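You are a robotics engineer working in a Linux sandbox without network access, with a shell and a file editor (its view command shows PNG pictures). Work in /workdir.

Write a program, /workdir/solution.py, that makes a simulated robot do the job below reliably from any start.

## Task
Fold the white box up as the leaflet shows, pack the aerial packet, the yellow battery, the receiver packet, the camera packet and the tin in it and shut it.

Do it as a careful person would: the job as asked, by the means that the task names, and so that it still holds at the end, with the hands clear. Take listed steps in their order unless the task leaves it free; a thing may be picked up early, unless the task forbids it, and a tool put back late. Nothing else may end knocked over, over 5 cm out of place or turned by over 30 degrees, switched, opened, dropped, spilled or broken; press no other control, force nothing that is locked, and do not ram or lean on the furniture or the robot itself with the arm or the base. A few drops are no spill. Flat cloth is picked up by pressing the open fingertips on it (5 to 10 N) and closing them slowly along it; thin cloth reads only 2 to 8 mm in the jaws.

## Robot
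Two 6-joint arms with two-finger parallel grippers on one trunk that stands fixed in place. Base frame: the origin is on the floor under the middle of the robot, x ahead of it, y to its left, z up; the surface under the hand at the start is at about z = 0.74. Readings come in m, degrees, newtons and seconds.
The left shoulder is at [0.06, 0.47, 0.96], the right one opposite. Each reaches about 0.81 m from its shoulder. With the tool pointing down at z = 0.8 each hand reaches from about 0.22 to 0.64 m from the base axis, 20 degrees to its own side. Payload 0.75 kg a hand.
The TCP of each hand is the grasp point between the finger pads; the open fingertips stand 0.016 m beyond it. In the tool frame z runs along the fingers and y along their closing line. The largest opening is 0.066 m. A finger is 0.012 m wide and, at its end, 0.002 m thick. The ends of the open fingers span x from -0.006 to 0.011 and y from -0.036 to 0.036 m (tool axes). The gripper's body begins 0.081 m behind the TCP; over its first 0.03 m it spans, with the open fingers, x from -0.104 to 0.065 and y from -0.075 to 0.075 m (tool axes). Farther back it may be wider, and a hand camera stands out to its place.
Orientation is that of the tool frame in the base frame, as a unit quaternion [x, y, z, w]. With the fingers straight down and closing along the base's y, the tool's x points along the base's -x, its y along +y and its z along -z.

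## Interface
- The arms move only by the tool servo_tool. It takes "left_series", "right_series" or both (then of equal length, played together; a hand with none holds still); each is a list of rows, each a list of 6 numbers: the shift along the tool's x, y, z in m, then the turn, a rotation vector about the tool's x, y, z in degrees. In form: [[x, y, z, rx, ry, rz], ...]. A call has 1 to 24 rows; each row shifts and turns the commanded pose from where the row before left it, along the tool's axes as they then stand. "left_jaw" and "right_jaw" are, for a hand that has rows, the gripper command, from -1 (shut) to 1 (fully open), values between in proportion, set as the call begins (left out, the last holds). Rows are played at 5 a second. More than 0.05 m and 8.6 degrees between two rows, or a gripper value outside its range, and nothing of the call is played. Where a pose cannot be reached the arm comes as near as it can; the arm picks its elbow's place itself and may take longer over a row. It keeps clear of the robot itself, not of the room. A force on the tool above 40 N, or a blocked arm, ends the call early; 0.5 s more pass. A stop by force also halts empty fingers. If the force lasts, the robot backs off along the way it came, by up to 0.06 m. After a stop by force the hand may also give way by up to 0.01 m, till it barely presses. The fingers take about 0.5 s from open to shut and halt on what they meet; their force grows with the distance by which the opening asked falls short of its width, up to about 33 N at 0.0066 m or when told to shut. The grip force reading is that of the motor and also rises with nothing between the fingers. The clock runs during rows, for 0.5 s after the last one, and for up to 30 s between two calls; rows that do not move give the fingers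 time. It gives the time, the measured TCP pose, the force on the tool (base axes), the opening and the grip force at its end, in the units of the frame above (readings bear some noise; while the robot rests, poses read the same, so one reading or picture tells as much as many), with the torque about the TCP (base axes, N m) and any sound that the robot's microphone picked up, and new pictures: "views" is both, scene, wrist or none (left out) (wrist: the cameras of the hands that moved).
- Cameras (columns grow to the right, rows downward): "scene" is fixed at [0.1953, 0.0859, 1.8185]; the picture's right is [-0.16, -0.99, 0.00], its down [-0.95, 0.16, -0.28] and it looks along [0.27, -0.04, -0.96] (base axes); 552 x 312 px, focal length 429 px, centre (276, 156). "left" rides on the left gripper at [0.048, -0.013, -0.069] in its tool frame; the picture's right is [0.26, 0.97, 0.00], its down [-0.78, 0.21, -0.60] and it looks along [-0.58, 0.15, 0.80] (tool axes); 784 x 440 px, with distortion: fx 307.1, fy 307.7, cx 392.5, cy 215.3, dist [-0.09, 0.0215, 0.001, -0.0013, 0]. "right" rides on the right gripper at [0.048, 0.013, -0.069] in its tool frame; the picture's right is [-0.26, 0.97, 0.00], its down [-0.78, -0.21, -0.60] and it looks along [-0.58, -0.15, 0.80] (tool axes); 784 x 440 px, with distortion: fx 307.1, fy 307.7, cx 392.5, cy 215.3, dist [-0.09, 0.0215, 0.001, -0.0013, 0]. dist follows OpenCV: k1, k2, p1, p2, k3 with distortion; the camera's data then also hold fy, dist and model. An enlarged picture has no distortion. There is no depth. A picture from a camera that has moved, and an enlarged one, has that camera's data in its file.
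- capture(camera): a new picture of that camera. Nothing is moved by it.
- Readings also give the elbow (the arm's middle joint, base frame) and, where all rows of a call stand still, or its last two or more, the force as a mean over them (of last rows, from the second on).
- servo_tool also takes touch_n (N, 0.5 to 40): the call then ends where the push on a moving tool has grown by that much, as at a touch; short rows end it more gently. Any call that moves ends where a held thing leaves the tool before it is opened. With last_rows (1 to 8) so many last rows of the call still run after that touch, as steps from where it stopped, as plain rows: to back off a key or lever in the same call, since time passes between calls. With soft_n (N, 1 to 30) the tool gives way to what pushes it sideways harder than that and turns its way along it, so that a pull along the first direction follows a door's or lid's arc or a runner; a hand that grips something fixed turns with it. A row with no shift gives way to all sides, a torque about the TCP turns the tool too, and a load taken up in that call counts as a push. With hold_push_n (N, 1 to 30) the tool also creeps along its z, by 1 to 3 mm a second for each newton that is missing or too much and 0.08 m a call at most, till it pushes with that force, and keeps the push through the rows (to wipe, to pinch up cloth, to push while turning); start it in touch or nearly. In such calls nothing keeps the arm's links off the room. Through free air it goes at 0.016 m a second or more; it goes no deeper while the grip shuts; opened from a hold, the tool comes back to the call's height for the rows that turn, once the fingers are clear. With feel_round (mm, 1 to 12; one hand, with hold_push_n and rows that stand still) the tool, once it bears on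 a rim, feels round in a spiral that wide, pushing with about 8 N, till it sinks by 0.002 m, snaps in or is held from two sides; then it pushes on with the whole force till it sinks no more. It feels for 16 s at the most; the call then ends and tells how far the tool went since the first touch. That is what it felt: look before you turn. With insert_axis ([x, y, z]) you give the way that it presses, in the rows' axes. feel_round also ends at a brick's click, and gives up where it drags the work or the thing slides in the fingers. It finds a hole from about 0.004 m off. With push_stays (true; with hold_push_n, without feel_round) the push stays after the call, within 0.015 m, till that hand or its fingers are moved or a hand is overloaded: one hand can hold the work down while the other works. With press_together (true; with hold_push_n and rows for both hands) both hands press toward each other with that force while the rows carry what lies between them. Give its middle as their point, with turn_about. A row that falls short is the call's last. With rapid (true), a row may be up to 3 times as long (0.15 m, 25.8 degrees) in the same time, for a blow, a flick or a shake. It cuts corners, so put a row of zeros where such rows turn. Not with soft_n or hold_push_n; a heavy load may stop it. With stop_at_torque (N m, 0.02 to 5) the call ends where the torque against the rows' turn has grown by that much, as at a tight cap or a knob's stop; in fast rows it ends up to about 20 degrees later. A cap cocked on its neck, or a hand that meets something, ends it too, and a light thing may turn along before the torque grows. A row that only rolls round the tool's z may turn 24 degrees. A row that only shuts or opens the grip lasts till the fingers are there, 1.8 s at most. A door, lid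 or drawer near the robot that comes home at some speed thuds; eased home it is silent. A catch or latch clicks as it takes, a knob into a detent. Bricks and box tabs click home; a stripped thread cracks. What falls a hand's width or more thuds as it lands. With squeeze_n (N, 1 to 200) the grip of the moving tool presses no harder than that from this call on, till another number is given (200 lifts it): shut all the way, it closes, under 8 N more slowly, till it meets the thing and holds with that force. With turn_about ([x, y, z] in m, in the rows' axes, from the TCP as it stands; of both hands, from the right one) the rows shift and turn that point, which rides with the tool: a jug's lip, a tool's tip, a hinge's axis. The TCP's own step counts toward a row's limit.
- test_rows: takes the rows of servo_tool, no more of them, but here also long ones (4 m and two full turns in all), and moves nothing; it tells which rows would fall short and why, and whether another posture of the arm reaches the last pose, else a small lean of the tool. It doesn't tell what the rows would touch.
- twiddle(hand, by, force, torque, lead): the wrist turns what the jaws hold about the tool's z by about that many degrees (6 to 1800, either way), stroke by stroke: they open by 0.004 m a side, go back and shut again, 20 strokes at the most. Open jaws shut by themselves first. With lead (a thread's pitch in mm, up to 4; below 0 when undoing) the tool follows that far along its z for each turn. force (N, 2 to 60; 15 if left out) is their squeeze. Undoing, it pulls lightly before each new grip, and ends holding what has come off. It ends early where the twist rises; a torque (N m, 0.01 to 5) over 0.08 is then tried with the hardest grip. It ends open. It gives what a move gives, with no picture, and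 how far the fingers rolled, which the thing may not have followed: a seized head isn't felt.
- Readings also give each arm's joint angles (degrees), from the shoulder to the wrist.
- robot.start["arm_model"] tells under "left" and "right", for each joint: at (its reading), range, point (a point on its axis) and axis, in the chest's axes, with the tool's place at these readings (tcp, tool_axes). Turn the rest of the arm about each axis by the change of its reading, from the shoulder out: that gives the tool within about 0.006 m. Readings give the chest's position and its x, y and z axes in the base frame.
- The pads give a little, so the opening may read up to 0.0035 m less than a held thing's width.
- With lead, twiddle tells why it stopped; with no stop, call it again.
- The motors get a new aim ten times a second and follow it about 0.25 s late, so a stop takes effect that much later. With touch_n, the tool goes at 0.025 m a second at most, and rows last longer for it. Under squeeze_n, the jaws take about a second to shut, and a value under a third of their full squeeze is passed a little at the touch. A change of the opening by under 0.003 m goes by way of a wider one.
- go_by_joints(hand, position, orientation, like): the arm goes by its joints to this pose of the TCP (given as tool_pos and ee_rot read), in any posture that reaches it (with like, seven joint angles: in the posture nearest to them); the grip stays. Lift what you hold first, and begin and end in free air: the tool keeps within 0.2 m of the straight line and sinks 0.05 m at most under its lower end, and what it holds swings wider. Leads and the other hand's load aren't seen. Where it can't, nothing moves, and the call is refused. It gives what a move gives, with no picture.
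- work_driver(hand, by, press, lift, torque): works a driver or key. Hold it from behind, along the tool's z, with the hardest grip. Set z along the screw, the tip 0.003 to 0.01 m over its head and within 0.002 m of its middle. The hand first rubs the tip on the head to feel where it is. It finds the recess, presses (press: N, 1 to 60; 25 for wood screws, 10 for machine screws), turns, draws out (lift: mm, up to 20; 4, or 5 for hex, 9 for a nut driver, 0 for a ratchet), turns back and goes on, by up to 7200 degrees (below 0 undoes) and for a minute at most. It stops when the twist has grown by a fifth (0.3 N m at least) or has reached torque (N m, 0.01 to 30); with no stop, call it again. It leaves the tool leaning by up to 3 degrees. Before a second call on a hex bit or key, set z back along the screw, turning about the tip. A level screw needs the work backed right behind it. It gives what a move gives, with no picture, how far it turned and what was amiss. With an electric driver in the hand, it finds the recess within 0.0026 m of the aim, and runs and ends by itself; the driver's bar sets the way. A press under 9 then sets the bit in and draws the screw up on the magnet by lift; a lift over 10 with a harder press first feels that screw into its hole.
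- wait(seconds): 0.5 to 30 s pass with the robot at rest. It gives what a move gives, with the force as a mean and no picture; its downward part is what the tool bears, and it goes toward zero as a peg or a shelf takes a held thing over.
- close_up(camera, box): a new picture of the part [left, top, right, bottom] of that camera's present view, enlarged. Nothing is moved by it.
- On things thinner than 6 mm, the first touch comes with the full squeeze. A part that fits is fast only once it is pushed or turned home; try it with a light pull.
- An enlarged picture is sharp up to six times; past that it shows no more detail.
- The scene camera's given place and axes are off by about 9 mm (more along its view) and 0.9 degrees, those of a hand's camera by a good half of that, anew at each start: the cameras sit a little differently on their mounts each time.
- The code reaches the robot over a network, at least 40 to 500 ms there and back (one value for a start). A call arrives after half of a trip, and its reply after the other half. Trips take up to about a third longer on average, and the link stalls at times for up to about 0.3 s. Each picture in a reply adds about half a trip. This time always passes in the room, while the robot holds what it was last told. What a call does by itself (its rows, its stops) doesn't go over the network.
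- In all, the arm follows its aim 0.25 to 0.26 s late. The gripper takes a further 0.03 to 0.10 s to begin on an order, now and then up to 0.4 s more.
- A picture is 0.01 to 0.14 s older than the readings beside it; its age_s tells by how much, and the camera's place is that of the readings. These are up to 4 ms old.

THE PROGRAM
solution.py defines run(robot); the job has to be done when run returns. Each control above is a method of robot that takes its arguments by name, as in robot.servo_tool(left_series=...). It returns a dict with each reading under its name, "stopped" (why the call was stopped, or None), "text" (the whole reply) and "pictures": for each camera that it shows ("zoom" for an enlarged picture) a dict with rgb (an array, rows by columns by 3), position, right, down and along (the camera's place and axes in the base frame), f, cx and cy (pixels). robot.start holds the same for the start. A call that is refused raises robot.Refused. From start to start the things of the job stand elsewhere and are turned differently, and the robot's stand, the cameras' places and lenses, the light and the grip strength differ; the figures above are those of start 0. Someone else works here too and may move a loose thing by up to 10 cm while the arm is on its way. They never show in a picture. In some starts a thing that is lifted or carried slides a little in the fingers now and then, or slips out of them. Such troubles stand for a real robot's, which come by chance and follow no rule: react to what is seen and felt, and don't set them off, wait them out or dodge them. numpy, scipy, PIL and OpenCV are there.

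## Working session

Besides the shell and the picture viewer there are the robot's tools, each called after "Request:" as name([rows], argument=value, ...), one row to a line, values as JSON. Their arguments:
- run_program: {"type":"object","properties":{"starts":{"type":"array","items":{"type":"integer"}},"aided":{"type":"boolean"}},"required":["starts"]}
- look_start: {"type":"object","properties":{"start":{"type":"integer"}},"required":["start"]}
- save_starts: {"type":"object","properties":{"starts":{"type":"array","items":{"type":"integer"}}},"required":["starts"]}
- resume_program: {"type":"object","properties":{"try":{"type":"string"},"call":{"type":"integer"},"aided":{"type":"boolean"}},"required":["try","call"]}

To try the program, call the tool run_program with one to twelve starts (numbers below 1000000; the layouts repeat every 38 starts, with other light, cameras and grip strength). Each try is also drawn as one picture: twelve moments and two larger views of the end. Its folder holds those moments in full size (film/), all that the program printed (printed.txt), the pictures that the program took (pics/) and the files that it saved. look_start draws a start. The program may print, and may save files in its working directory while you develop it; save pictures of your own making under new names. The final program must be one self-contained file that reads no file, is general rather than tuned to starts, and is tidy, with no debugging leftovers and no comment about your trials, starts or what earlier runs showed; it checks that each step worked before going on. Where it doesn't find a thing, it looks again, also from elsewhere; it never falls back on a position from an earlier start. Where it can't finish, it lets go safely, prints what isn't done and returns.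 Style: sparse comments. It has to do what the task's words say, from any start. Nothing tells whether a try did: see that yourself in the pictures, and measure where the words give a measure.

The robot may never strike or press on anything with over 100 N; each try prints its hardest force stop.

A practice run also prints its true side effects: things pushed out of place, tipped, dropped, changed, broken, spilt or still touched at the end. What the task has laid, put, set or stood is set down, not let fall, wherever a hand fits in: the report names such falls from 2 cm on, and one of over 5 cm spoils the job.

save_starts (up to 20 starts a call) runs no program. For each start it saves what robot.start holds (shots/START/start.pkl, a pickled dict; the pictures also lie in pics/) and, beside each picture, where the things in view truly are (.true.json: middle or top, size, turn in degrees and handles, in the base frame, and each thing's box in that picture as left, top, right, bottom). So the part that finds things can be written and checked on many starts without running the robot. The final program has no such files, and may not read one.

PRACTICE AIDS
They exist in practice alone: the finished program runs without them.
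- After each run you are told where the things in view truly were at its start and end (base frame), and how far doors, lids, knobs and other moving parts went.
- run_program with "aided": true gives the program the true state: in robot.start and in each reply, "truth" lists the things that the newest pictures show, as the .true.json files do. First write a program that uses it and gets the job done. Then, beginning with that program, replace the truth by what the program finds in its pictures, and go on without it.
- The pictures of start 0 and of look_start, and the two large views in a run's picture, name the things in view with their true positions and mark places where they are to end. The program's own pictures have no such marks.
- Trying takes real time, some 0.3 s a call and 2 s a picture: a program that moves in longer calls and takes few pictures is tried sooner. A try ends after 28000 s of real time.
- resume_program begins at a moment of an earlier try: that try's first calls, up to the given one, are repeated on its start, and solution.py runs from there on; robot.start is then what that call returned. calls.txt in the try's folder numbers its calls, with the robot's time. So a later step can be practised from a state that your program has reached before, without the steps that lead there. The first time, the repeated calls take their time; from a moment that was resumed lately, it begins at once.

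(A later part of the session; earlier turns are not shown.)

```bash
cd /workdir; cat main.py; cat dev.py; cat mk.sh
```

```text
from pack import *

# ---------------------------------------------------------------- the job

class Job:
    def __init__(self, robot):
        self.bench = Bench(robot)
        self.packer = Packer(self.bench)
        self.angles = self.bench.world.angles

    def ensure(self, done, act, measure, tries=4):
        """Acts and measures till the result is there."""
        for attempt in range(tries):
            if done():
                return
            self.bench.attempt(lambda: act(attempt))
            self.bench.insist(measure)
        if not done():
            raise Trouble('it would not stay')

    def find(self):
        self.bench.insist(self.bench.calibrate)
        self.bench.insist(lambda: self.bench.find_props(self.packer.search(SLOTS, 2)))

    def measure_side(self, s):
        side, ears = SIDES[s] + ' side', [f'{SIDES[s]} {end} ear' for end in ENDS.values()]
        options = choices({side: range(0, 100, 4)})
        if max(self.angles[ear] for ear in ears) < 20:
            options = [{**option, **dict.fromkeys(ears, ear * (option[side] > 60))}
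                       for option in options for ear in (-4, -14, -26)]
        self.bench.survey(-1, [45 * s, -30, 40], options)

    def sides(self, least=70, **how):
        for s, side in SIDES.items():
            self.ensure(lambda: self.angles[side + ' side'] > least,
                        lambda _: fold_side(self.bench, s, **how),
                        lambda: self.measure_side(s))

    def ears(self):
        for end in (-1, 1):
            for s, side in SIDES.items():
                name = f'{side} {ENDS[end]} ear'
                options = choices({side + ' side': range(62, 95, 4), name: range(-90, 160, 6)})
                self.ensure(lambda: self.angles[name] > 74,
                            lambda attempt: fold_ear(self.bench, s, end, 16 - 3 * attempt),
                            lambda: self.bench.survey(end, [45 * s, 70 * end, 30], options))

    def front(self):
        self.sides(78, top=92, wanted=None)
        options = [dict(front=a, rim=min(b, 45), inner=max(0, b - 45))
                   for a in range(0, 70, 6) for b in range(0, 130, 12)]
        options += [dict(front=90, rim=80, inner=b) for b in range(20, 101, 10)]

        def locked():
            return self.angles['front'] > 84 and self.angles['rim'] + self.angles['inner'] > 168

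        def measure():
            # Once both tabs were heard to click home, only the box's place is left to measure.
            if not locked():
                return self.bench.survey(-1, [0, -55, 30], options)
            self.bench.park(self.bench.arm(1))
            self.bench.locate()

        self.ensure(locked, lambda _: Roll(self.bench).run(), measure, 6)

    def wings(self):
        for s, side in SIDES.items():
            name = side + ' wing'
            self.ensure(lambda: self.angles[name] > 82,
                        lambda attempt: fold_wing(self.bench, s, 150 + 3 * attempt),
                        lambda: self.bench.survey(1, [40 * s, 220, 30], choices({name: range(0, 116, 4)})))

    def flap(self):
        self.ensure(lambda: self.angles['flap'] > 42,
                    lambda _: fold_flap(self.bench),
                    lambda: self.bench.survey(1, [0, 260, 20], choices({'flap': range(0, 100, 4)})))

    def lid(self):
        def measure():
            self.bench.survey(-1, [0, -20, 50], options, 0.3)

        def measure_open():
            self.bench.locate()
            measure()

        lid = Lid(self.bench)
        options = [dict(back=a, lid=b, flap=88 if a + b > 160 else 48)
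                   for a in range(0, 91, 6) for b in range(0, 97, 6)]
        self.ensure(lambda: self.angles['back'] > 16, lambda _: lid.lift(), measure_open)
        self.ensure(lambda: self.angles['back'] + self.angles['lid'] > 172, lambda _: lid.shut(), measure)

    def steps(self):
        return [('find the blank and the things', self.find),
                ('make room for the folding', self.packer.clear),
                ('fold the sides up', self.sides),
                ('turn the ears in', self.ears),
                ('lock the front wall', self.front),
                ('fold the wings up', self.wings),
                ('fold the flap up', self.flap),
                ('pack the things', self.packer.pack),
                ('shut the lid', self.lid)]


def run(robot):
    job = Job(robot)
    steps = job.steps()
    try:
        while steps:
            steps[0][1]()
            steps.pop(0)
        print('The box is folded, packed and shut.')
    except Exception as error:
        print(f'Stopped ({error}). Not done:', ', '.join(what for what, _ in steps))
    job.bench.retreat()
    for arm in job.bench.rig.arms.values():
        job.bench.attempt(lambda: job.bench.park(arm))
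from main import *
import pickle,os,hashlib,traceback,time,copy
np.set_printoptions(precision=1,suppress=True,linewidth=200)
CFG=dict(stop=None,first=None,true_angles=False,verbose=1)
exec(open('/workdir/cfg.py').read())
def I(v): return '['+' '.join(f'{x:.0f}' for x in np.ravel(v))+']'
def short(k): return ''.join(w[0] for w in k.split()).upper() if ' ' in k else k
class Spy:
    def __init__(s,robot):
        s.robot,s.Refused,s.start=robot,robot.Refused,robot.start; s.n=0; s.last=robot.start; s.t=robot.start['t']; s.truth=robot.start.get('truth') or []; s.log=open('log.txt','w'); s.shots=[]; s.job=None; s.fmax=0
    def say(s,*a,loud=False):
        line=f'{s.n:4d} '+' '.join(str(x) for x in a); s.log.write(line+'\n'); s.log.flush()
        if loud and (MOCK or 'FAILED' in line or 'DONE' in line): print(line)
    def __getattr__(s,name):
        def call(**k):
            try: r=getattr(s.robot,name)(**k)
            except s.Refused as e:
                s.n+=1; s.say('REFUSED',name,str(e)[:150],loud=True); raise
            s.n+=1
            if 't' in r: s.last=r; s.t=r['t']
            if r.get('truth'): s.truth=r['truth']
            if r.get('stopped'): s.say('!!',r['stopped'][:100],loud='left the tool' not in r['stopped'])
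            for l in r['text'].split('\n'):
                if 'heard' in l or 'out of reach' in l: s.say('>>',l[:140],loud=True)
            return r
        return call
    def names(s):
        flip=s.job.bench.world.mirror[1,1]<0
        TN={'front':'front wall','rim':'wall top','inner':'inner wall','back':'back wall','lid':'lid','flap':'lid flap'}
        for a,b in (('near','right' if flip else 'left'),('far','left' if flip else 'right')):
            for c,d in (('side','side'),('front ear','front ear'),('back ear','back ear'),('wing','lid wing')): TN[a+' '+c]=b+' '+d
        return TN
    def angles(s):
        now={t['name'][10:]:t['now'] for t in s.truth if 'now' in t}
        return {k:now[v] for k,v in s.names().items() if v in now}
    def box(s):
        for t in s.truth:
            if t['name']=='white box': return np.array([t['centre'][0]*1000,t['centre'][1]*1000,(t['yaw']+90)%180-90])
    def key(s): return '/workdir/ck/'+hashlib.md5(repr([round(s.last['t'],1),np.round(s.last['left_tool_pos'],3).tolist(),np.round(s.last['right_tool_pos'],3).tolist()]).encode()).hexdigest()[:12]+'.pkl'
    def save(s,what):
        j=s.job; b=j.bench; w=b.world; b.rig.wait(0.5)
        st=dict(n=s.n,stage=s.stage,world={k:v for k,v in vars(w).items() if k not in('rig','things')},things={k:(t.name,t.centre,t.yaw,t.size) for k,t in w.things.items()},
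            bench={k:(v.side if isinstance(v,Arm) else v) for k,v in vars(b).items() if k not in('rig','world','overviews')},props=[(p.name,p.place) for p in b.rig.props],arms={k:vars(a) for k,a in b.rig.arms.items()},
            job={k:v for k,v in vars(j).items() if k not in ('bench','packer','angles')})
        pickle.dump(st,open(s.key(),'wb')); s.say('CK',what,f't={s.t:.0f}'); pickle.dump(s.shots,open('shots.pkl','wb'))
    def load(s):
        import glob
        def far(f):
            st=pickle.load(open(f,'rb')); return sum(np.linalg.norm(st['arms'][k]['told'][0]-s.last[k+'_tool_pos'])+0.001*abs(st['arms'][k]['joints']-s.job.bench.rig.arms[k].joints).sum() for k in SIGN)+(CFG.get('n',st['n'])!=st['n'])
        f=s.key() if os.path.exists(s.key()) else min(glob.glob('/workdir/ck/*.pkl'),key=far)
        print('checkpoint',f,far(f),s.last['t'])
        st=pickle.load(open(f,'rb')); j=s.job; b=j.bench; w=b.world; s.n=st['n']
        w.angles.update(st['world'].pop('angles')); vars(w).update(st['world']); w.things.update({k:Thing(*t) for k,t in st['things'].items()})
        vars(b).update(st['bench']); b.holder=b.rig.arms.get(b.holder); vars(j).update(st['job'])
        for k,a in b.rig.arms.items(): vars(a).update(st['arms'][k])
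        b.rig.props=[Prop(*p) for p in st.get('props',[])]
        return st['stage']
SPY=None
def after(cls,name):
    def deco(f):
        old=getattr(cls,name)
        def new(self,*a,**k):
            r=old(self,*a,**k); f(self,r,*a,**k); return r
        setattr(cls,name,new)
    return deco
def before(cls,name):
    def deco(f):
        old=getattr(cls,name)
        def new(self,*a,**k):
            f(self,*a,**k); return old(self,*a,**k)
        setattr(cls,name,new)
    return deco
def angs(d): return ' '.join(f'{short(k)}={v:.0f}' for k,v in d.items() if abs(v)>0.5)
@after(Bench,'shoot')
def _(b,v,arm):
    w=b.world; caller=[f.name for f in traceback.extract_stack()[:-2] if f.name not in('new','<lambda>')][-3:]
    SPY.shots.append(copy.deepcopy(dict(n=SPY.n,side=v.side,joints=v.joints,width=v.width,balls=v.balls,caller=caller,world={k:x for k,x in vars(w).items() if k not in('rig','things')},truth=SPY.truth,angles=SPY.angles(),box=SPY.box())))
    SPY.say('shot',v.side[0],'/'.join(caller),'true',angs(SPY.angles()))
@after(World,'fit')
def _(w,f,view,*a,**k):
    if CFG['verbose']>1: SPY.say(f'  fit {f.share:.2f} {f.count}')
@after(World,'accept')
def _(w,r,f):
    T=SPY.angles(); tb=SPY.box()
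    SPY.say(f'  accept {f.share:.2f} {f.count} place',w.place,'err',w.place-tb if tb is not None else '',' '.join(f'{short(k)}={w.angles[k]:.0f}'+(f'({T[k]:.0f})' if k in T else '') for k in f.free))
@after(Bench,'track')
def _(b,r,*a,**k):
    if not r: SPY.say('  TRACK FAILED',loud=True)
@after(Bench,'survey')
def _(b,r,end,target,options=None,share=0):
    T=SPY.angles(); w=b.world; names=list(options[0]) if options else []
    SPY.say('survey',' '.join(f'{short(k)}={w.angles[k]:.0f}'+(f'({T[k]:.0f})' if k in T else '') for k in names),'<<<'*any(abs(w.angles[k]-T.get(k,w.angles[k]))>4 for k in names))
    if CFG['true_angles']: w.angles.update(T)
@before(World,'scan')
def _(w,view,options): SPY.shots[-1]['options']=options
@before(Bench,'slide')
def _(b,goal): SPY.say('slide',b.world.place,'->',goal)
@after(Bench,'hold')
def _(b,r,arm,*a,**k): SPY.say('hold',arm.side[0],I(b.where(arm)),'down',round(b.down),I(b.felt(arm)))
@after(Bench,'move')
def _(b,r,paths,*a,**k):
    if CFG['verbose']: SPY.say('   ',' | '.join(f"{x.side[0]} {I(b.where(x))} w{1000*x.width:.0f} F{I(b.felt(x))} raw{np.linalg.norm(x.force):.0f}" for x in b.rig.arms.values() if x in paths or x is b.holder),angs(SPY.angles()))
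@after(Lever,'pry')
def _(l,r,*a): SPY.say('pry',l.name,a,r,f'turned {l.turned:.0f} push {l.push:.0f} give {l.give:.0f}',angs(SPY.angles()),loud=not r)
@after(Packer,'note')
def _(p,seen,view,wanted):
    T={t['name']:t for t in SPY.truth}
    SPY.say('  things',' | '.join(f"{k[:3]} {I(t.centre[:2])}{t.yaw:.0f}"+(f" e{I(t.centre[:2]-1000*np.array(T[k]['centre'][:2]))}{wrap(2*(t.yaw-T[k]['yaw']))/2:.0f}" if k in T else '')+'*'*int(t.size[1]<t.size[2]) for k,t in seen.items()))
@after(Packer,'transfer')
def _(p,r,name,*a,**k): SPY.say('transfer',name,r,I(p.world.to_box(p.things[name].centre)),loud=True)
@before(Job,'ensure')
def _(j,done,*a,**k):
    if not done(): SPY.save('ensure')
@before(Packer,'pack_one')
def _(p,*a,**k): SPY.save('pack_one')
@after(Lever,'bear_down')
def _(l,r,*a): SPY.say('bear',l.name,f'{azimuth(l.tip()-[0,1.5])+2.4:.1f}',I(l.force()),angs(SPY.angles()))
@after(Roll,'step')
def _(l,r,leading,backing,*a,**k):
    A=SPY.angles(); tip=l.tip()
    if 'inner' not in A: return
    up=180-A['front']; c=np.array([0,1.5])+47.9*ray(up)+6.9*ray(up-A['rim']); d=up-A['rim']-A['inner']
    SPY.say('roll',f"{A['front']:.0f}/{A['rim']:.0f}/{A['inner']:.0f} s{A.get('near side',0):.0f},{A.get('far side',0):.0f} e{A.get('near front ear',0):.0f},{A.get('far front ear',0):.0f} r{(tip-c)@ray(d):.0f} g{(tip-c)@ray(d+90)-1.5:.0f} m{I(leading-tip)} L{I(l.load)} F{I(l.bench.felt(l.arm)[1:])}")
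@after(Bench,'locate')
def _(b,r): SPY.say('locate',b.world.place)
@after(Roll,'latch')
def _(l,r): SPY.say('latch',r,angs(SPY.angles()),loud=True)
@after(Packer,'lower')
def _(p,r,arm,pose): SPY.say('  lower',r,'miss',I(1000*(arm.pose[0]-pose[0])),'F',I(arm.feel()),f'w{1000*arm.width:.0f} at',I(1000*pose[0]))
def under(thing):
    return [f"{1000*t['centre'][2]-740-thing.size[2]/2:.1f}" for t in SPY.truth if t['name']==thing.name],SPY.box()
@before(Packer,'carry')
def _(p,arm,thing,pose,h): SPY.say('  lifted',thing.name[:3],h,*under(thing))
@after(Packer,'carry')
def _(p,r,arm,thing,pose,h): SPY.say('  carried',thing.name[:3],h,*under(thing))
@before(Packer,'draw_near')
def _(p,name): SPY.save('draw_near '+name)
_print=print
def print(*a):
    if a and str(a[0]).startswith('Trying'): SPY.say(*a)
    if MOCK or not str(a[0]).startswith('Trying'): _print(*a)
def run(robot):
    global SPY
    SPY=spy=Spy(robot); spy.job=job=Job(spy); steps=job.steps(); i=0
    if robot.start['t']>0.5: i=spy.load()
    if CFG['first'] is not None: i=CFG['first']
    try:
        for spy.stage in range(i,len(steps) if CFG['stop'] is None else CFG['stop']):
            spy.say('==',steps[spy.stage][0],f't={spy.t:.0f}',loud=True)
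            if spy.stage: spy.save('stage')
            steps[spy.stage][1]()
        spy.stage+=1; spy.save('end'); spy.say('DONE',f't={spy.t:.0f}',loud=True)
    except Exception as e:
        spy.say('FAILED',repr(e),' < '.join(f'{f.name}:{f.lineno}' for f in traceback.extract_tb(e.__traceback__)[::-1] if f.name not in('new','<lambda>')),loud=True)
        if MOCK and not isinstance(e,Trouble): raise
    pickle.dump(spy.shots,open('shots.pkl','wb'))
    job.bench.retreat(); job.bench.park(*job.bench.rig.arms.values())
MOCK=False
#!/bin/bash
# joins the modules (and any further files) into solution.py
cd /workdir
cat core.py box.py eye.py hand.py fold.py pack.py main.py "$@" | grep -v -E '^from (core|box|eye|hand|fold|pack|main|dev) import' > solution.py; python3 -m py_compile solution.py
```

```bash
cd /workdir; cat core.py; ls runs | tail -40
```

```text
"""Folds a card box from its flat blank, packs five things in it and shuts it.

The hand cameras fit a model of the blank's edges; that gives the box's place, its crease angles and the arms' own
errors. Tool poses are in metres, the box and the things in millimetres, angles in degrees.
"""
import collections
import contextlib
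import itertools
import math

import cv2
import numpy as np
from scipy.ndimage import maximum_filter1d
from scipy.optimize import least_squares
from scipy.spatial.transform import Rotation

TABLE = 0.74
SIGN = {'left': -1.0, 'right': 1.0}
SHOULDER = {'left': np.array([0.06, 0.47, 0.96]), 'right': np.array([0.06, -0.47, 0.96])}
LIMITS = np.array([[-175, 175], [-104, 70], [2, 178], [-175, 175], [-105, 126], [-175, 175]], float)
UPPER, FORE, WRIST = np.array([0.0595, 0.0, 0.3]), 0.3, 0.1997
TIP = np.array([0.003, 0.0, 0.016])
OPEN = 66
X, Y, Z = np.eye(3)


class Trouble(Exception):
    pass


# ---------------------------------------------------------------- geometry

def sin(a):
    return math.sin(math.radians(a))


def cos(a):
    return math.cos(math.radians(a))


def ry(a):
    return np.array([[cos(a), 0, sin(a)], [0, 1, 0], [-sin(a), 0, cos(a)]])


def rz(a):
    return np.array([[cos(a), -sin(a), 0], [sin(a), cos(a), 0], [0, 0, 1]])


def rexp(v):
    return cv2.Rodrigues(np.asarray(v, float))[0]


def rlog(R):
    return Rotation.from_matrix(R).as_rotvec()


def unit(v):
    v = np.asarray(v, float)
    return v / np.linalg.norm(v)


def wrap(a):
    return (a + 180) % 360 - 180


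def azimuth(v):
    return math.degrees(math.atan2(v[1], v[0]))


def frame(z, x):
    z = unit(z)
    x = unit(x - z * np.dot(x, z))
    return np.column_stack([x, np.cross(z, x), z])


def pointing(toward, tilt):
    """A tool that points down and, by tilt, toward an azimuth; it closes across that, with its camera below."""
    return rz(toward) @ ry(180 - tilt)


def links(side, q):
    s = SIGN[side]
    R = rz(s * q[0]) @ ry(q[1])
    elbow = SHOULDER[side] + R @ UPPER
    R = R @ ry(q[2])
    wrist = elbow + FORE * R[:, 2]
    R = R @ rz(s * q[3]) @ ry(q[4]) @ rz(s * q[5])
    return elbow, wrist, wrist + WRIST * R[:, 2], R


def forward(side, q):
    return links(side, q)[2:]


def inverse(side, pose, near=None):
    p, R = pose[:2]
    s = SIGN[side]
    w = p - WRIST * R[:, 2] - SHOULDER[side]
    a, off = math.hypot(UPPER[0], UPPER[2]), math.atan2(UPPER[0], UPPER[2])
    d = np.linalg.norm(w)
    if d > a + FORE - 0.002 or d < 0.1:
        return None
    q0 = math.degrees(math.atan2(w[1], w[0]))
    slope = math.atan2(math.hypot(w[0], w[1]), w[2])
    q1 = math.degrees(slope - math.acos((d * d + a * a - FORE ** 2) / (2 * a * d)) - off)
    q2 = math.degrees(math.acos((d * d - a * a - FORE ** 2) / (2 * a * FORE)) + off)
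    M = (rz(q0) @ ry(q1 + q2)).T @ R
    q3 = math.degrees(math.atan2(M[1, 2], M[0, 2]))
    q4 = math.degrees(math.acos(min(1.0, max(-1.0, M[2, 2]))))
    q5 = math.degrees(math.atan2(M[2, 1], -M[2, 0]))
    q = np.array([s * q0, q1, q2, s * q3, q4, s * q5])
    if near is None:
        return q
    both = [q, q * [1, 1, 1, 1, -1, 1] + [0, 0, 0, 180, 0, 180]]
    both = [near + wrap(c - near) for c in both]
    return min(both, key=lambda c: abs(c - near)[3:].sum())


def jacobian(side, q):
    p, R = forward(side, q)
    J = np.zeros((6, 6))
    for i, e in enumerate(np.eye(6)):
        p1, R1 = forward(side, q + 0.01 * e)
        J[:, i] = np.r_[p1 - p, rlog(R1 @ R.T)] / math.radians(0.01)
    return J


def blend(a, b, t):
    return a[0] + t * (b[0] - a[0]), a[1] @ rexp(t * rlog(a[1].T @ b[1]))


def gap(a, b):
    return np.linalg.norm(a[0] - b[0]), math.degrees(np.linalg.norm(rlog(a[1].T @ b[1])))


def raised(pose, height):
    return pose[0] + height * Z, pose[1]


def listed(path):
    return path if isinstance(path, list) else [path]


def hull(side, pose, width):
    """Balls (x, y, z, radius) that cover a hand and its forearm."""
    balls = [(0, y, -0.098, 0.03) for y in (-0.046, 0, 0.046)]
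    balls += [(-0.076, 0, -0.105, 0.033), (-0.04, 0, -0.11, 0.026), (0.05, 0.013 * SIGN[side], -0.075, 0.018),
              (0, 0, -0.14, 0.042), (0, 0, -0.2, 0.05)]
    finger = [(0.001, 0.011, 0.006), (0.002, -0.002, 0.008), (0.004, -0.02, 0.011), (0.007, -0.045, 0.016),
              (0.009, -0.07, 0.021)]
    balls = np.array(balls + [(0.002, s * (width / 2 + y), z, r) for s in (-1, 1) for y, z, r in finger])
    balls[:, :3] = balls[:, :3] @ pose[1].T + pose[0]
    q = inverse(side, pose)
    if q is None:
        return balls
    elbow, wrist = links(side, q)[:2]
    return np.vstack([balls] + [np.r_[wrist + t * (elbow - wrist), 0.045] for t in (0.2, 0.4, 0.6)])


def clearance(a, b):
    return (np.linalg.norm(a[:, None, :3] - b[None, :, :3], axis=2) - a[:, None, 3] - b[None, :, 3]).min()


# ---------------------------------------------------------------- arms

REST = {side: (np.array([0.36, -0.27 * s, 0.95]), np.diag([-1.0, 1, -1])) for side, s in SIGN.items()}


class Arm:
    """One arm: its readings, its commanded pose and a model of the give and play in its joints."""

    STIFFNESS = np.array([140.0, 265.0, 230.0, 40.0, 54.0, 20.0])
    FRICTION = np.array([0.5, 4.0, 1.8, 0.15, 0.2, 0.2])

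    def __init__(self, side, reading):
        self.side = side
        self.offset, self.heading = np.zeros(6), np.zeros(6)
        self.read(reading)
        self.halt()

    def read(self, r):
        s = self.side
        self.told = np.array(r[s + '_tool_pos']), Rotation.from_quat(r[s + '_ee_rot']).as_matrix()
        self.joints = np.delete(np.array(r[s + '_joint angles'], float), 2)
        self.force, self.moment = np.array(r[s + '_ft_force']), np.array(r[s + '_moment'])
        self.width = r[s + '_width']

    @property
    def q(self):
        return self.joints + self.offset

    @property
    def pose(self):
        return forward(self.side, self.q)

    def halt(self):
        self.command, self.goal, self.load = self.told, self.pose, np.zeros(3)

    def correct(self, offset):
        """Takes on new joint offsets; the goal stays the place that the arm was sent to."""
        q = inverse(self.side, self.goal, self.q)
        self.goal = forward(self.side, (self.q if q is None else q) + offset - self.offset)
        self.offset = offset

    def levers(self, q, point=TIP):
        """The joints' torques for each newton at a point of the tool."""
        J = jacobian(self.side, q)
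        return J[:3].T + np.cross(J[3:].T, forward(self.side, q)[1] @ point)

    def feel(self, point=TIP):
        """The force on a point of the tool, trusting most the joints that have least friction."""
        torques = jacobian(self.side, self.joints).T @ np.r_[self.force, self.moment]
        levers = self.levers(self.joints, point)
        return np.linalg.lstsq(levers / self.FRICTION[:, None], torques / self.FRICTION, rcond=None)[0]

    def lag(self, q, heading):
        """Where the joints come to rest relative to their command."""
        elbow, wrist, tcp, _ = links(self.side, q)
        out = rz(SIGN[self.side] * q[0])[:, 0]
        r1, r2, r3 = (elbow - SHOULDER[self.side]) @ out, (wrist - elbow) @ out, (tcp - wrist) @ out
        load1, load2 = 2.07 * r1 + 1.26 * r2 + 0.44 * r3, 1.26 * r2 + 0.44 * r3
        rising = np.array([-0.13, 0.6 * load1 - 0.3, -0.2, 0, -0.2, 0])
        falling = np.array([0.2, 3.2 * load1 - 0.3, 0.15 + 1.5 * load2, 0, 0.2, 0])
        lag = np.where(heading > 0, rising, np.where(heading < 0, falling, (rising + falling) / 2))
        if abs(q[4]) < 10:
            lag[4] = 0
        return lag

    def aim(self, q, heading, load=None):
        give = 0 if load is None else np.degrees(self.levers(q) @ load / self.STIFFNESS)
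        return forward(self.side, q - self.offset - self.lag(q, heading) + give)

    def anchor(self):
        """After a move through free air the readings tell where the command stands."""
        self.command = self.aim(self.q, self.heading)

    def commands(self, steps):
        """For each wanted pose and push: a command that takes up the play (or None), and one that gets there."""
        last = inverse(self.side, self.goal, self.q)
        last = self.q if last is None else last
        out, q = [], last if self.load.any() else self.q
        for p, R, load in steps:
            want = inverse(self.side, (p, R), last)
            if want is None:
                raise Trouble('a pose is out of reach')
            moves = abs(want - q) > 0.08
            heading = np.where(moves, np.sign(want - q), self.heading)
            turned = (heading != self.heading)[1:3].any()
            out.append((self.aim(last, heading, self.load) if turned else None, self.aim(want, heading, load)))
            q, last, self.heading, self.load = np.where(moves, want, q), want, heading, load
        return out


class Rig:
    """Both arms behind one move call."""

    def __init__(self, robot):
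        self.robot = robot
        self.arms = {s: Arm(s, robot.start) for s in SIGN}
        self.clicks, self.props = 0, []

    def take(self, reply):
        for arm in self.arms.values():
            arm.read(reply)
        self.clicks += sum(line.count('click') for line in reply['text'].split('\n') if 'heard' in line)
        return reply

    def other(self, arm):
        return next(a for a in self.arms.values() if a is not arm)

    def halt(self):
        for arm in self.arms.values():
            arm.halt()

    def wait(self, seconds):
        self.take(self.robot.wait(seconds=seconds))

    def leeway(self, side, pose, width, burden=0):
        """How far a hand, and a load of this radius at its fingertips, stay from the props."""
        balls = np.vstack([hull(side, pose, width), np.r_[pose[0] + pose[1] @ TIP, burden]])
        return min(((prop.distance(1000 * balls[:, :3]) / 1000 - balls[:, 3]).min() for prop in self.props), default=1)

    def retraction(self, arm, pose, margin, burden=0):
        """How far toward the robot a pose has to be drawn to keep a margin from the props."""
        for shift in np.arange(0, 0.3, 0.01):
            if self.leeway(arm.side, (pose[0] - shift * X, pose[1]), arm.width, burden) > margin:
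                return shift
        return 0

    def skirt(self, arm, way, burden=0):
        """The way itself if it keeps clear of the props; else one that bends round them."""
        along = np.r_[0, np.cumsum([gap(a, b)[0] for a, b in zip(way, way[1:])])]
        first, last = (self.leeway(arm.side, way[i], arm.width, burden) for i in (0, -1))
        margins = np.minimum(0.028, np.minimum(first + 0.2 * along, last + 0.2 * (along[-1] - along))) - 0.004
        shifts = maximum_filter1d([self.retraction(arm, pose, margin, burden) for pose, margin in zip(way, margins)], 3)
        return [(p - d * X, R) for (p, R), d in zip(way, shifts)] + way[-1:] if shifts.any() else way

    def sweep(self, arm, pose):
        """The poses that a move by the joints passes through."""
        q = inverse(arm.side, pose)
        if q is None:
            raise Trouble('a pose is out of reach')
        return [forward(arm.side, between) for between in np.linspace(arm.q, q, 16)]

    def jump(self, arm, pose):
        way, q, reply = self.sweep(arm, pose), inverse(arm.side, pose), None
        aim, clear = arm.aim(q, np.zeros(6)), self.skirt(arm, way)
        if clear is way:
            with contextlib.suppress(self.robot.Refused):
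                reply = self.take(self.robot.go_by_joints(
                    hand=arm.side, position=aim[0].tolist(), like=np.insert(q, 2, 0).tolist(),
                    orientation=Rotation.from_matrix(aim[1]).as_quat().tolist()))
        if reply is None:
            stop = self.move({arm: clear})
            if stop:
                raise Trouble(stop)
            return
        if reply['stopped']:
            self.halt()
            raise Trouble(reply['stopped'])
        arm.command, arm.goal, arm.heading, arm.load = aim, pose[:2], np.zeros(6), np.zeros(3)

    def room(self, arm, poses):
        """The least distance from the other hand on a way by joints through these poses."""
        other = self.other(arm)
        still = hull(other.side, other.pose, other.width)
        stops = [arm.q] + [inverse(arm.side, pose) for pose in poses]
        if any(q is None for q in stops):
            return -1
        return min(clearance(hull(arm.side, forward(arm.side, q), arm.width), still)
                   for a, b in zip(stops, stops[1:]) for q in np.linspace(a, b, 12))

    def travel(self, arm, pose):
        """Goes through free air to a pose, round the other hand if need be."""
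        aside = np.array([0, -0.13 * SIGN[arm.side], 0.03])
        out, back = ((p + aside - self.retraction(arm, (p + aside, R), 0.03) * X, R) for p, R in (arm.goal, pose[:2]))
        ways = [[pose], [out, back, pose], [out, REST[arm.side], back, pose], [REST[arm.side], pose]]
        at_end = -1 if inverse(arm.side, pose) is None else self.apart(arm, pose)
        enough = min(0.025, self.room(arm, [arm.pose]), at_end) - 0.003
        rooms = [min(self.room(arm, way), enough) for way in ways]
        for waypoint in ways[np.argmax(rooms)]:
            self.jump(arm, waypoint)

    def apart(self, arm, pose):
        other = self.other(arm)
        return clearance(hull(arm.side, pose, arm.width), hull(other.side, other.pose, other.width))

    def move(self, paths, step=0.035, turn=7.0, jaws=None, rest=0, free=True, **options):
        """Leads each arm through its poses, which may end with a force to exert. Returns why it stopped, or None."""
        steps = self.subdivide(paths, step, turn)
        planned = {arm: arm.commands(steps[arm]) for arm in paths}
        series = {arm: [arm.command] for arm in paths}
        for commands in zip(*planned.values()):
            if any(slack is not None for slack, _ in commands):
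                self.extend(series, {arm: slack or series[arm][-1] for arm, (slack, _) in zip(paths, commands)})
            self.extend(series, {arm: command for arm, (_, command) in zip(paths, commands)})
        for arm, width in (jaws or {}).items():
            options[arm.side + '_jaw'] = float(np.clip(2 * width / OPEN - 1, -1, 1))
        stop = self.play(series, rest, options)
        for arm in () if stop else paths:
            arm.command, arm.goal = series[arm][-1], steps[arm][-1][:2]
            if free and not arm.load.any():
                arm.anchor()
        return stop

    @staticmethod
    def subdivide(paths, step, turn):
        """The paths in equally many short steps, each a position, a turn and a force."""
        paths = {arm: [(*pose, np.zeros(3))[:3] for pose in listed(path)] for arm, path in paths.items()}
        steps, at = {arm: [] for arm in paths}, {arm: (*arm.goal, arm.load) for arm in paths}
        for k in range(max(map(len, paths.values()))):
            to = {arm: path[min(k, len(path) - 1)] for arm, path in paths.items()}
            sizes = [(*gap(at[arm], to[arm]), np.linalg.norm(to[arm][2] - at[arm][2])) for arm in paths]
            n = max(1, math.ceil(np.divide(sizes, (step, turn, 5)).max() - 1e-6))
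            for arm in paths:
                steps[arm] += [(*blend(at[arm], to[arm], t), (1 - t) * at[arm][2] + t * to[arm][2])
                               for t in np.arange(1, n + 1) / n]
            at = to
        return steps

    def play(self, series, rest, options):
        rows = {arm: [np.r_[a[1].T @ (b[0] - a[0]), np.degrees(rlog(a[1].T @ b[1]))].tolist()
                      for a, b in zip(poses, poses[1:])] + [[0.0] * 6] * rest for arm, poses in series.items()}
        for i in range(0, max(map(len, rows.values())), 24):
            chunk = {arm.side + '_series': rows[arm][i:i + 24] for arm in rows}
            try:
                reply = self.take(self.robot.servo_tool(**chunk, **options))
            except self.robot.Refused as refusal:
                self.halt()
                return str(refusal)
            short = [line for line in reply['text'].split('\n') if 'out of reach' in line]
            if reply['stopped'] or short:
                for arm in self.arms.values() if reply['stopped'] else rows:
                    arm.halt()
                return reply['stopped'] or short[0]
        return None

    @staticmethod
    def extend(series, to):
        n = max(1, *(math.ceil(max(np.divide(gap(s[-1], to[a]), (0.049, 8.4)))) for a, s in series.items()))
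        for a, s in series.items():
            last = s[-1]
            s += [blend(last, to[a], (i + 1) / n) for i in range(n)]
063_start4
064_start39
064_start43
064_start46
064_start50
064_start51
064_start58
064_start62
064_start64
064_start66
064_start69
064_start70
064_start71
065_start39
066_start39
066_start43
066_start46
066_start50
066_start51
066_start58
066_start62
066_start64
066_start66
066_start69
066_start70
066_start71
067_start51
068_start34
069_start100
069_start102
069_start106
069_start107
069_start108
069_start76
069_start79
069_start82
069_start83
069_start85
069_start86
069_start87
```

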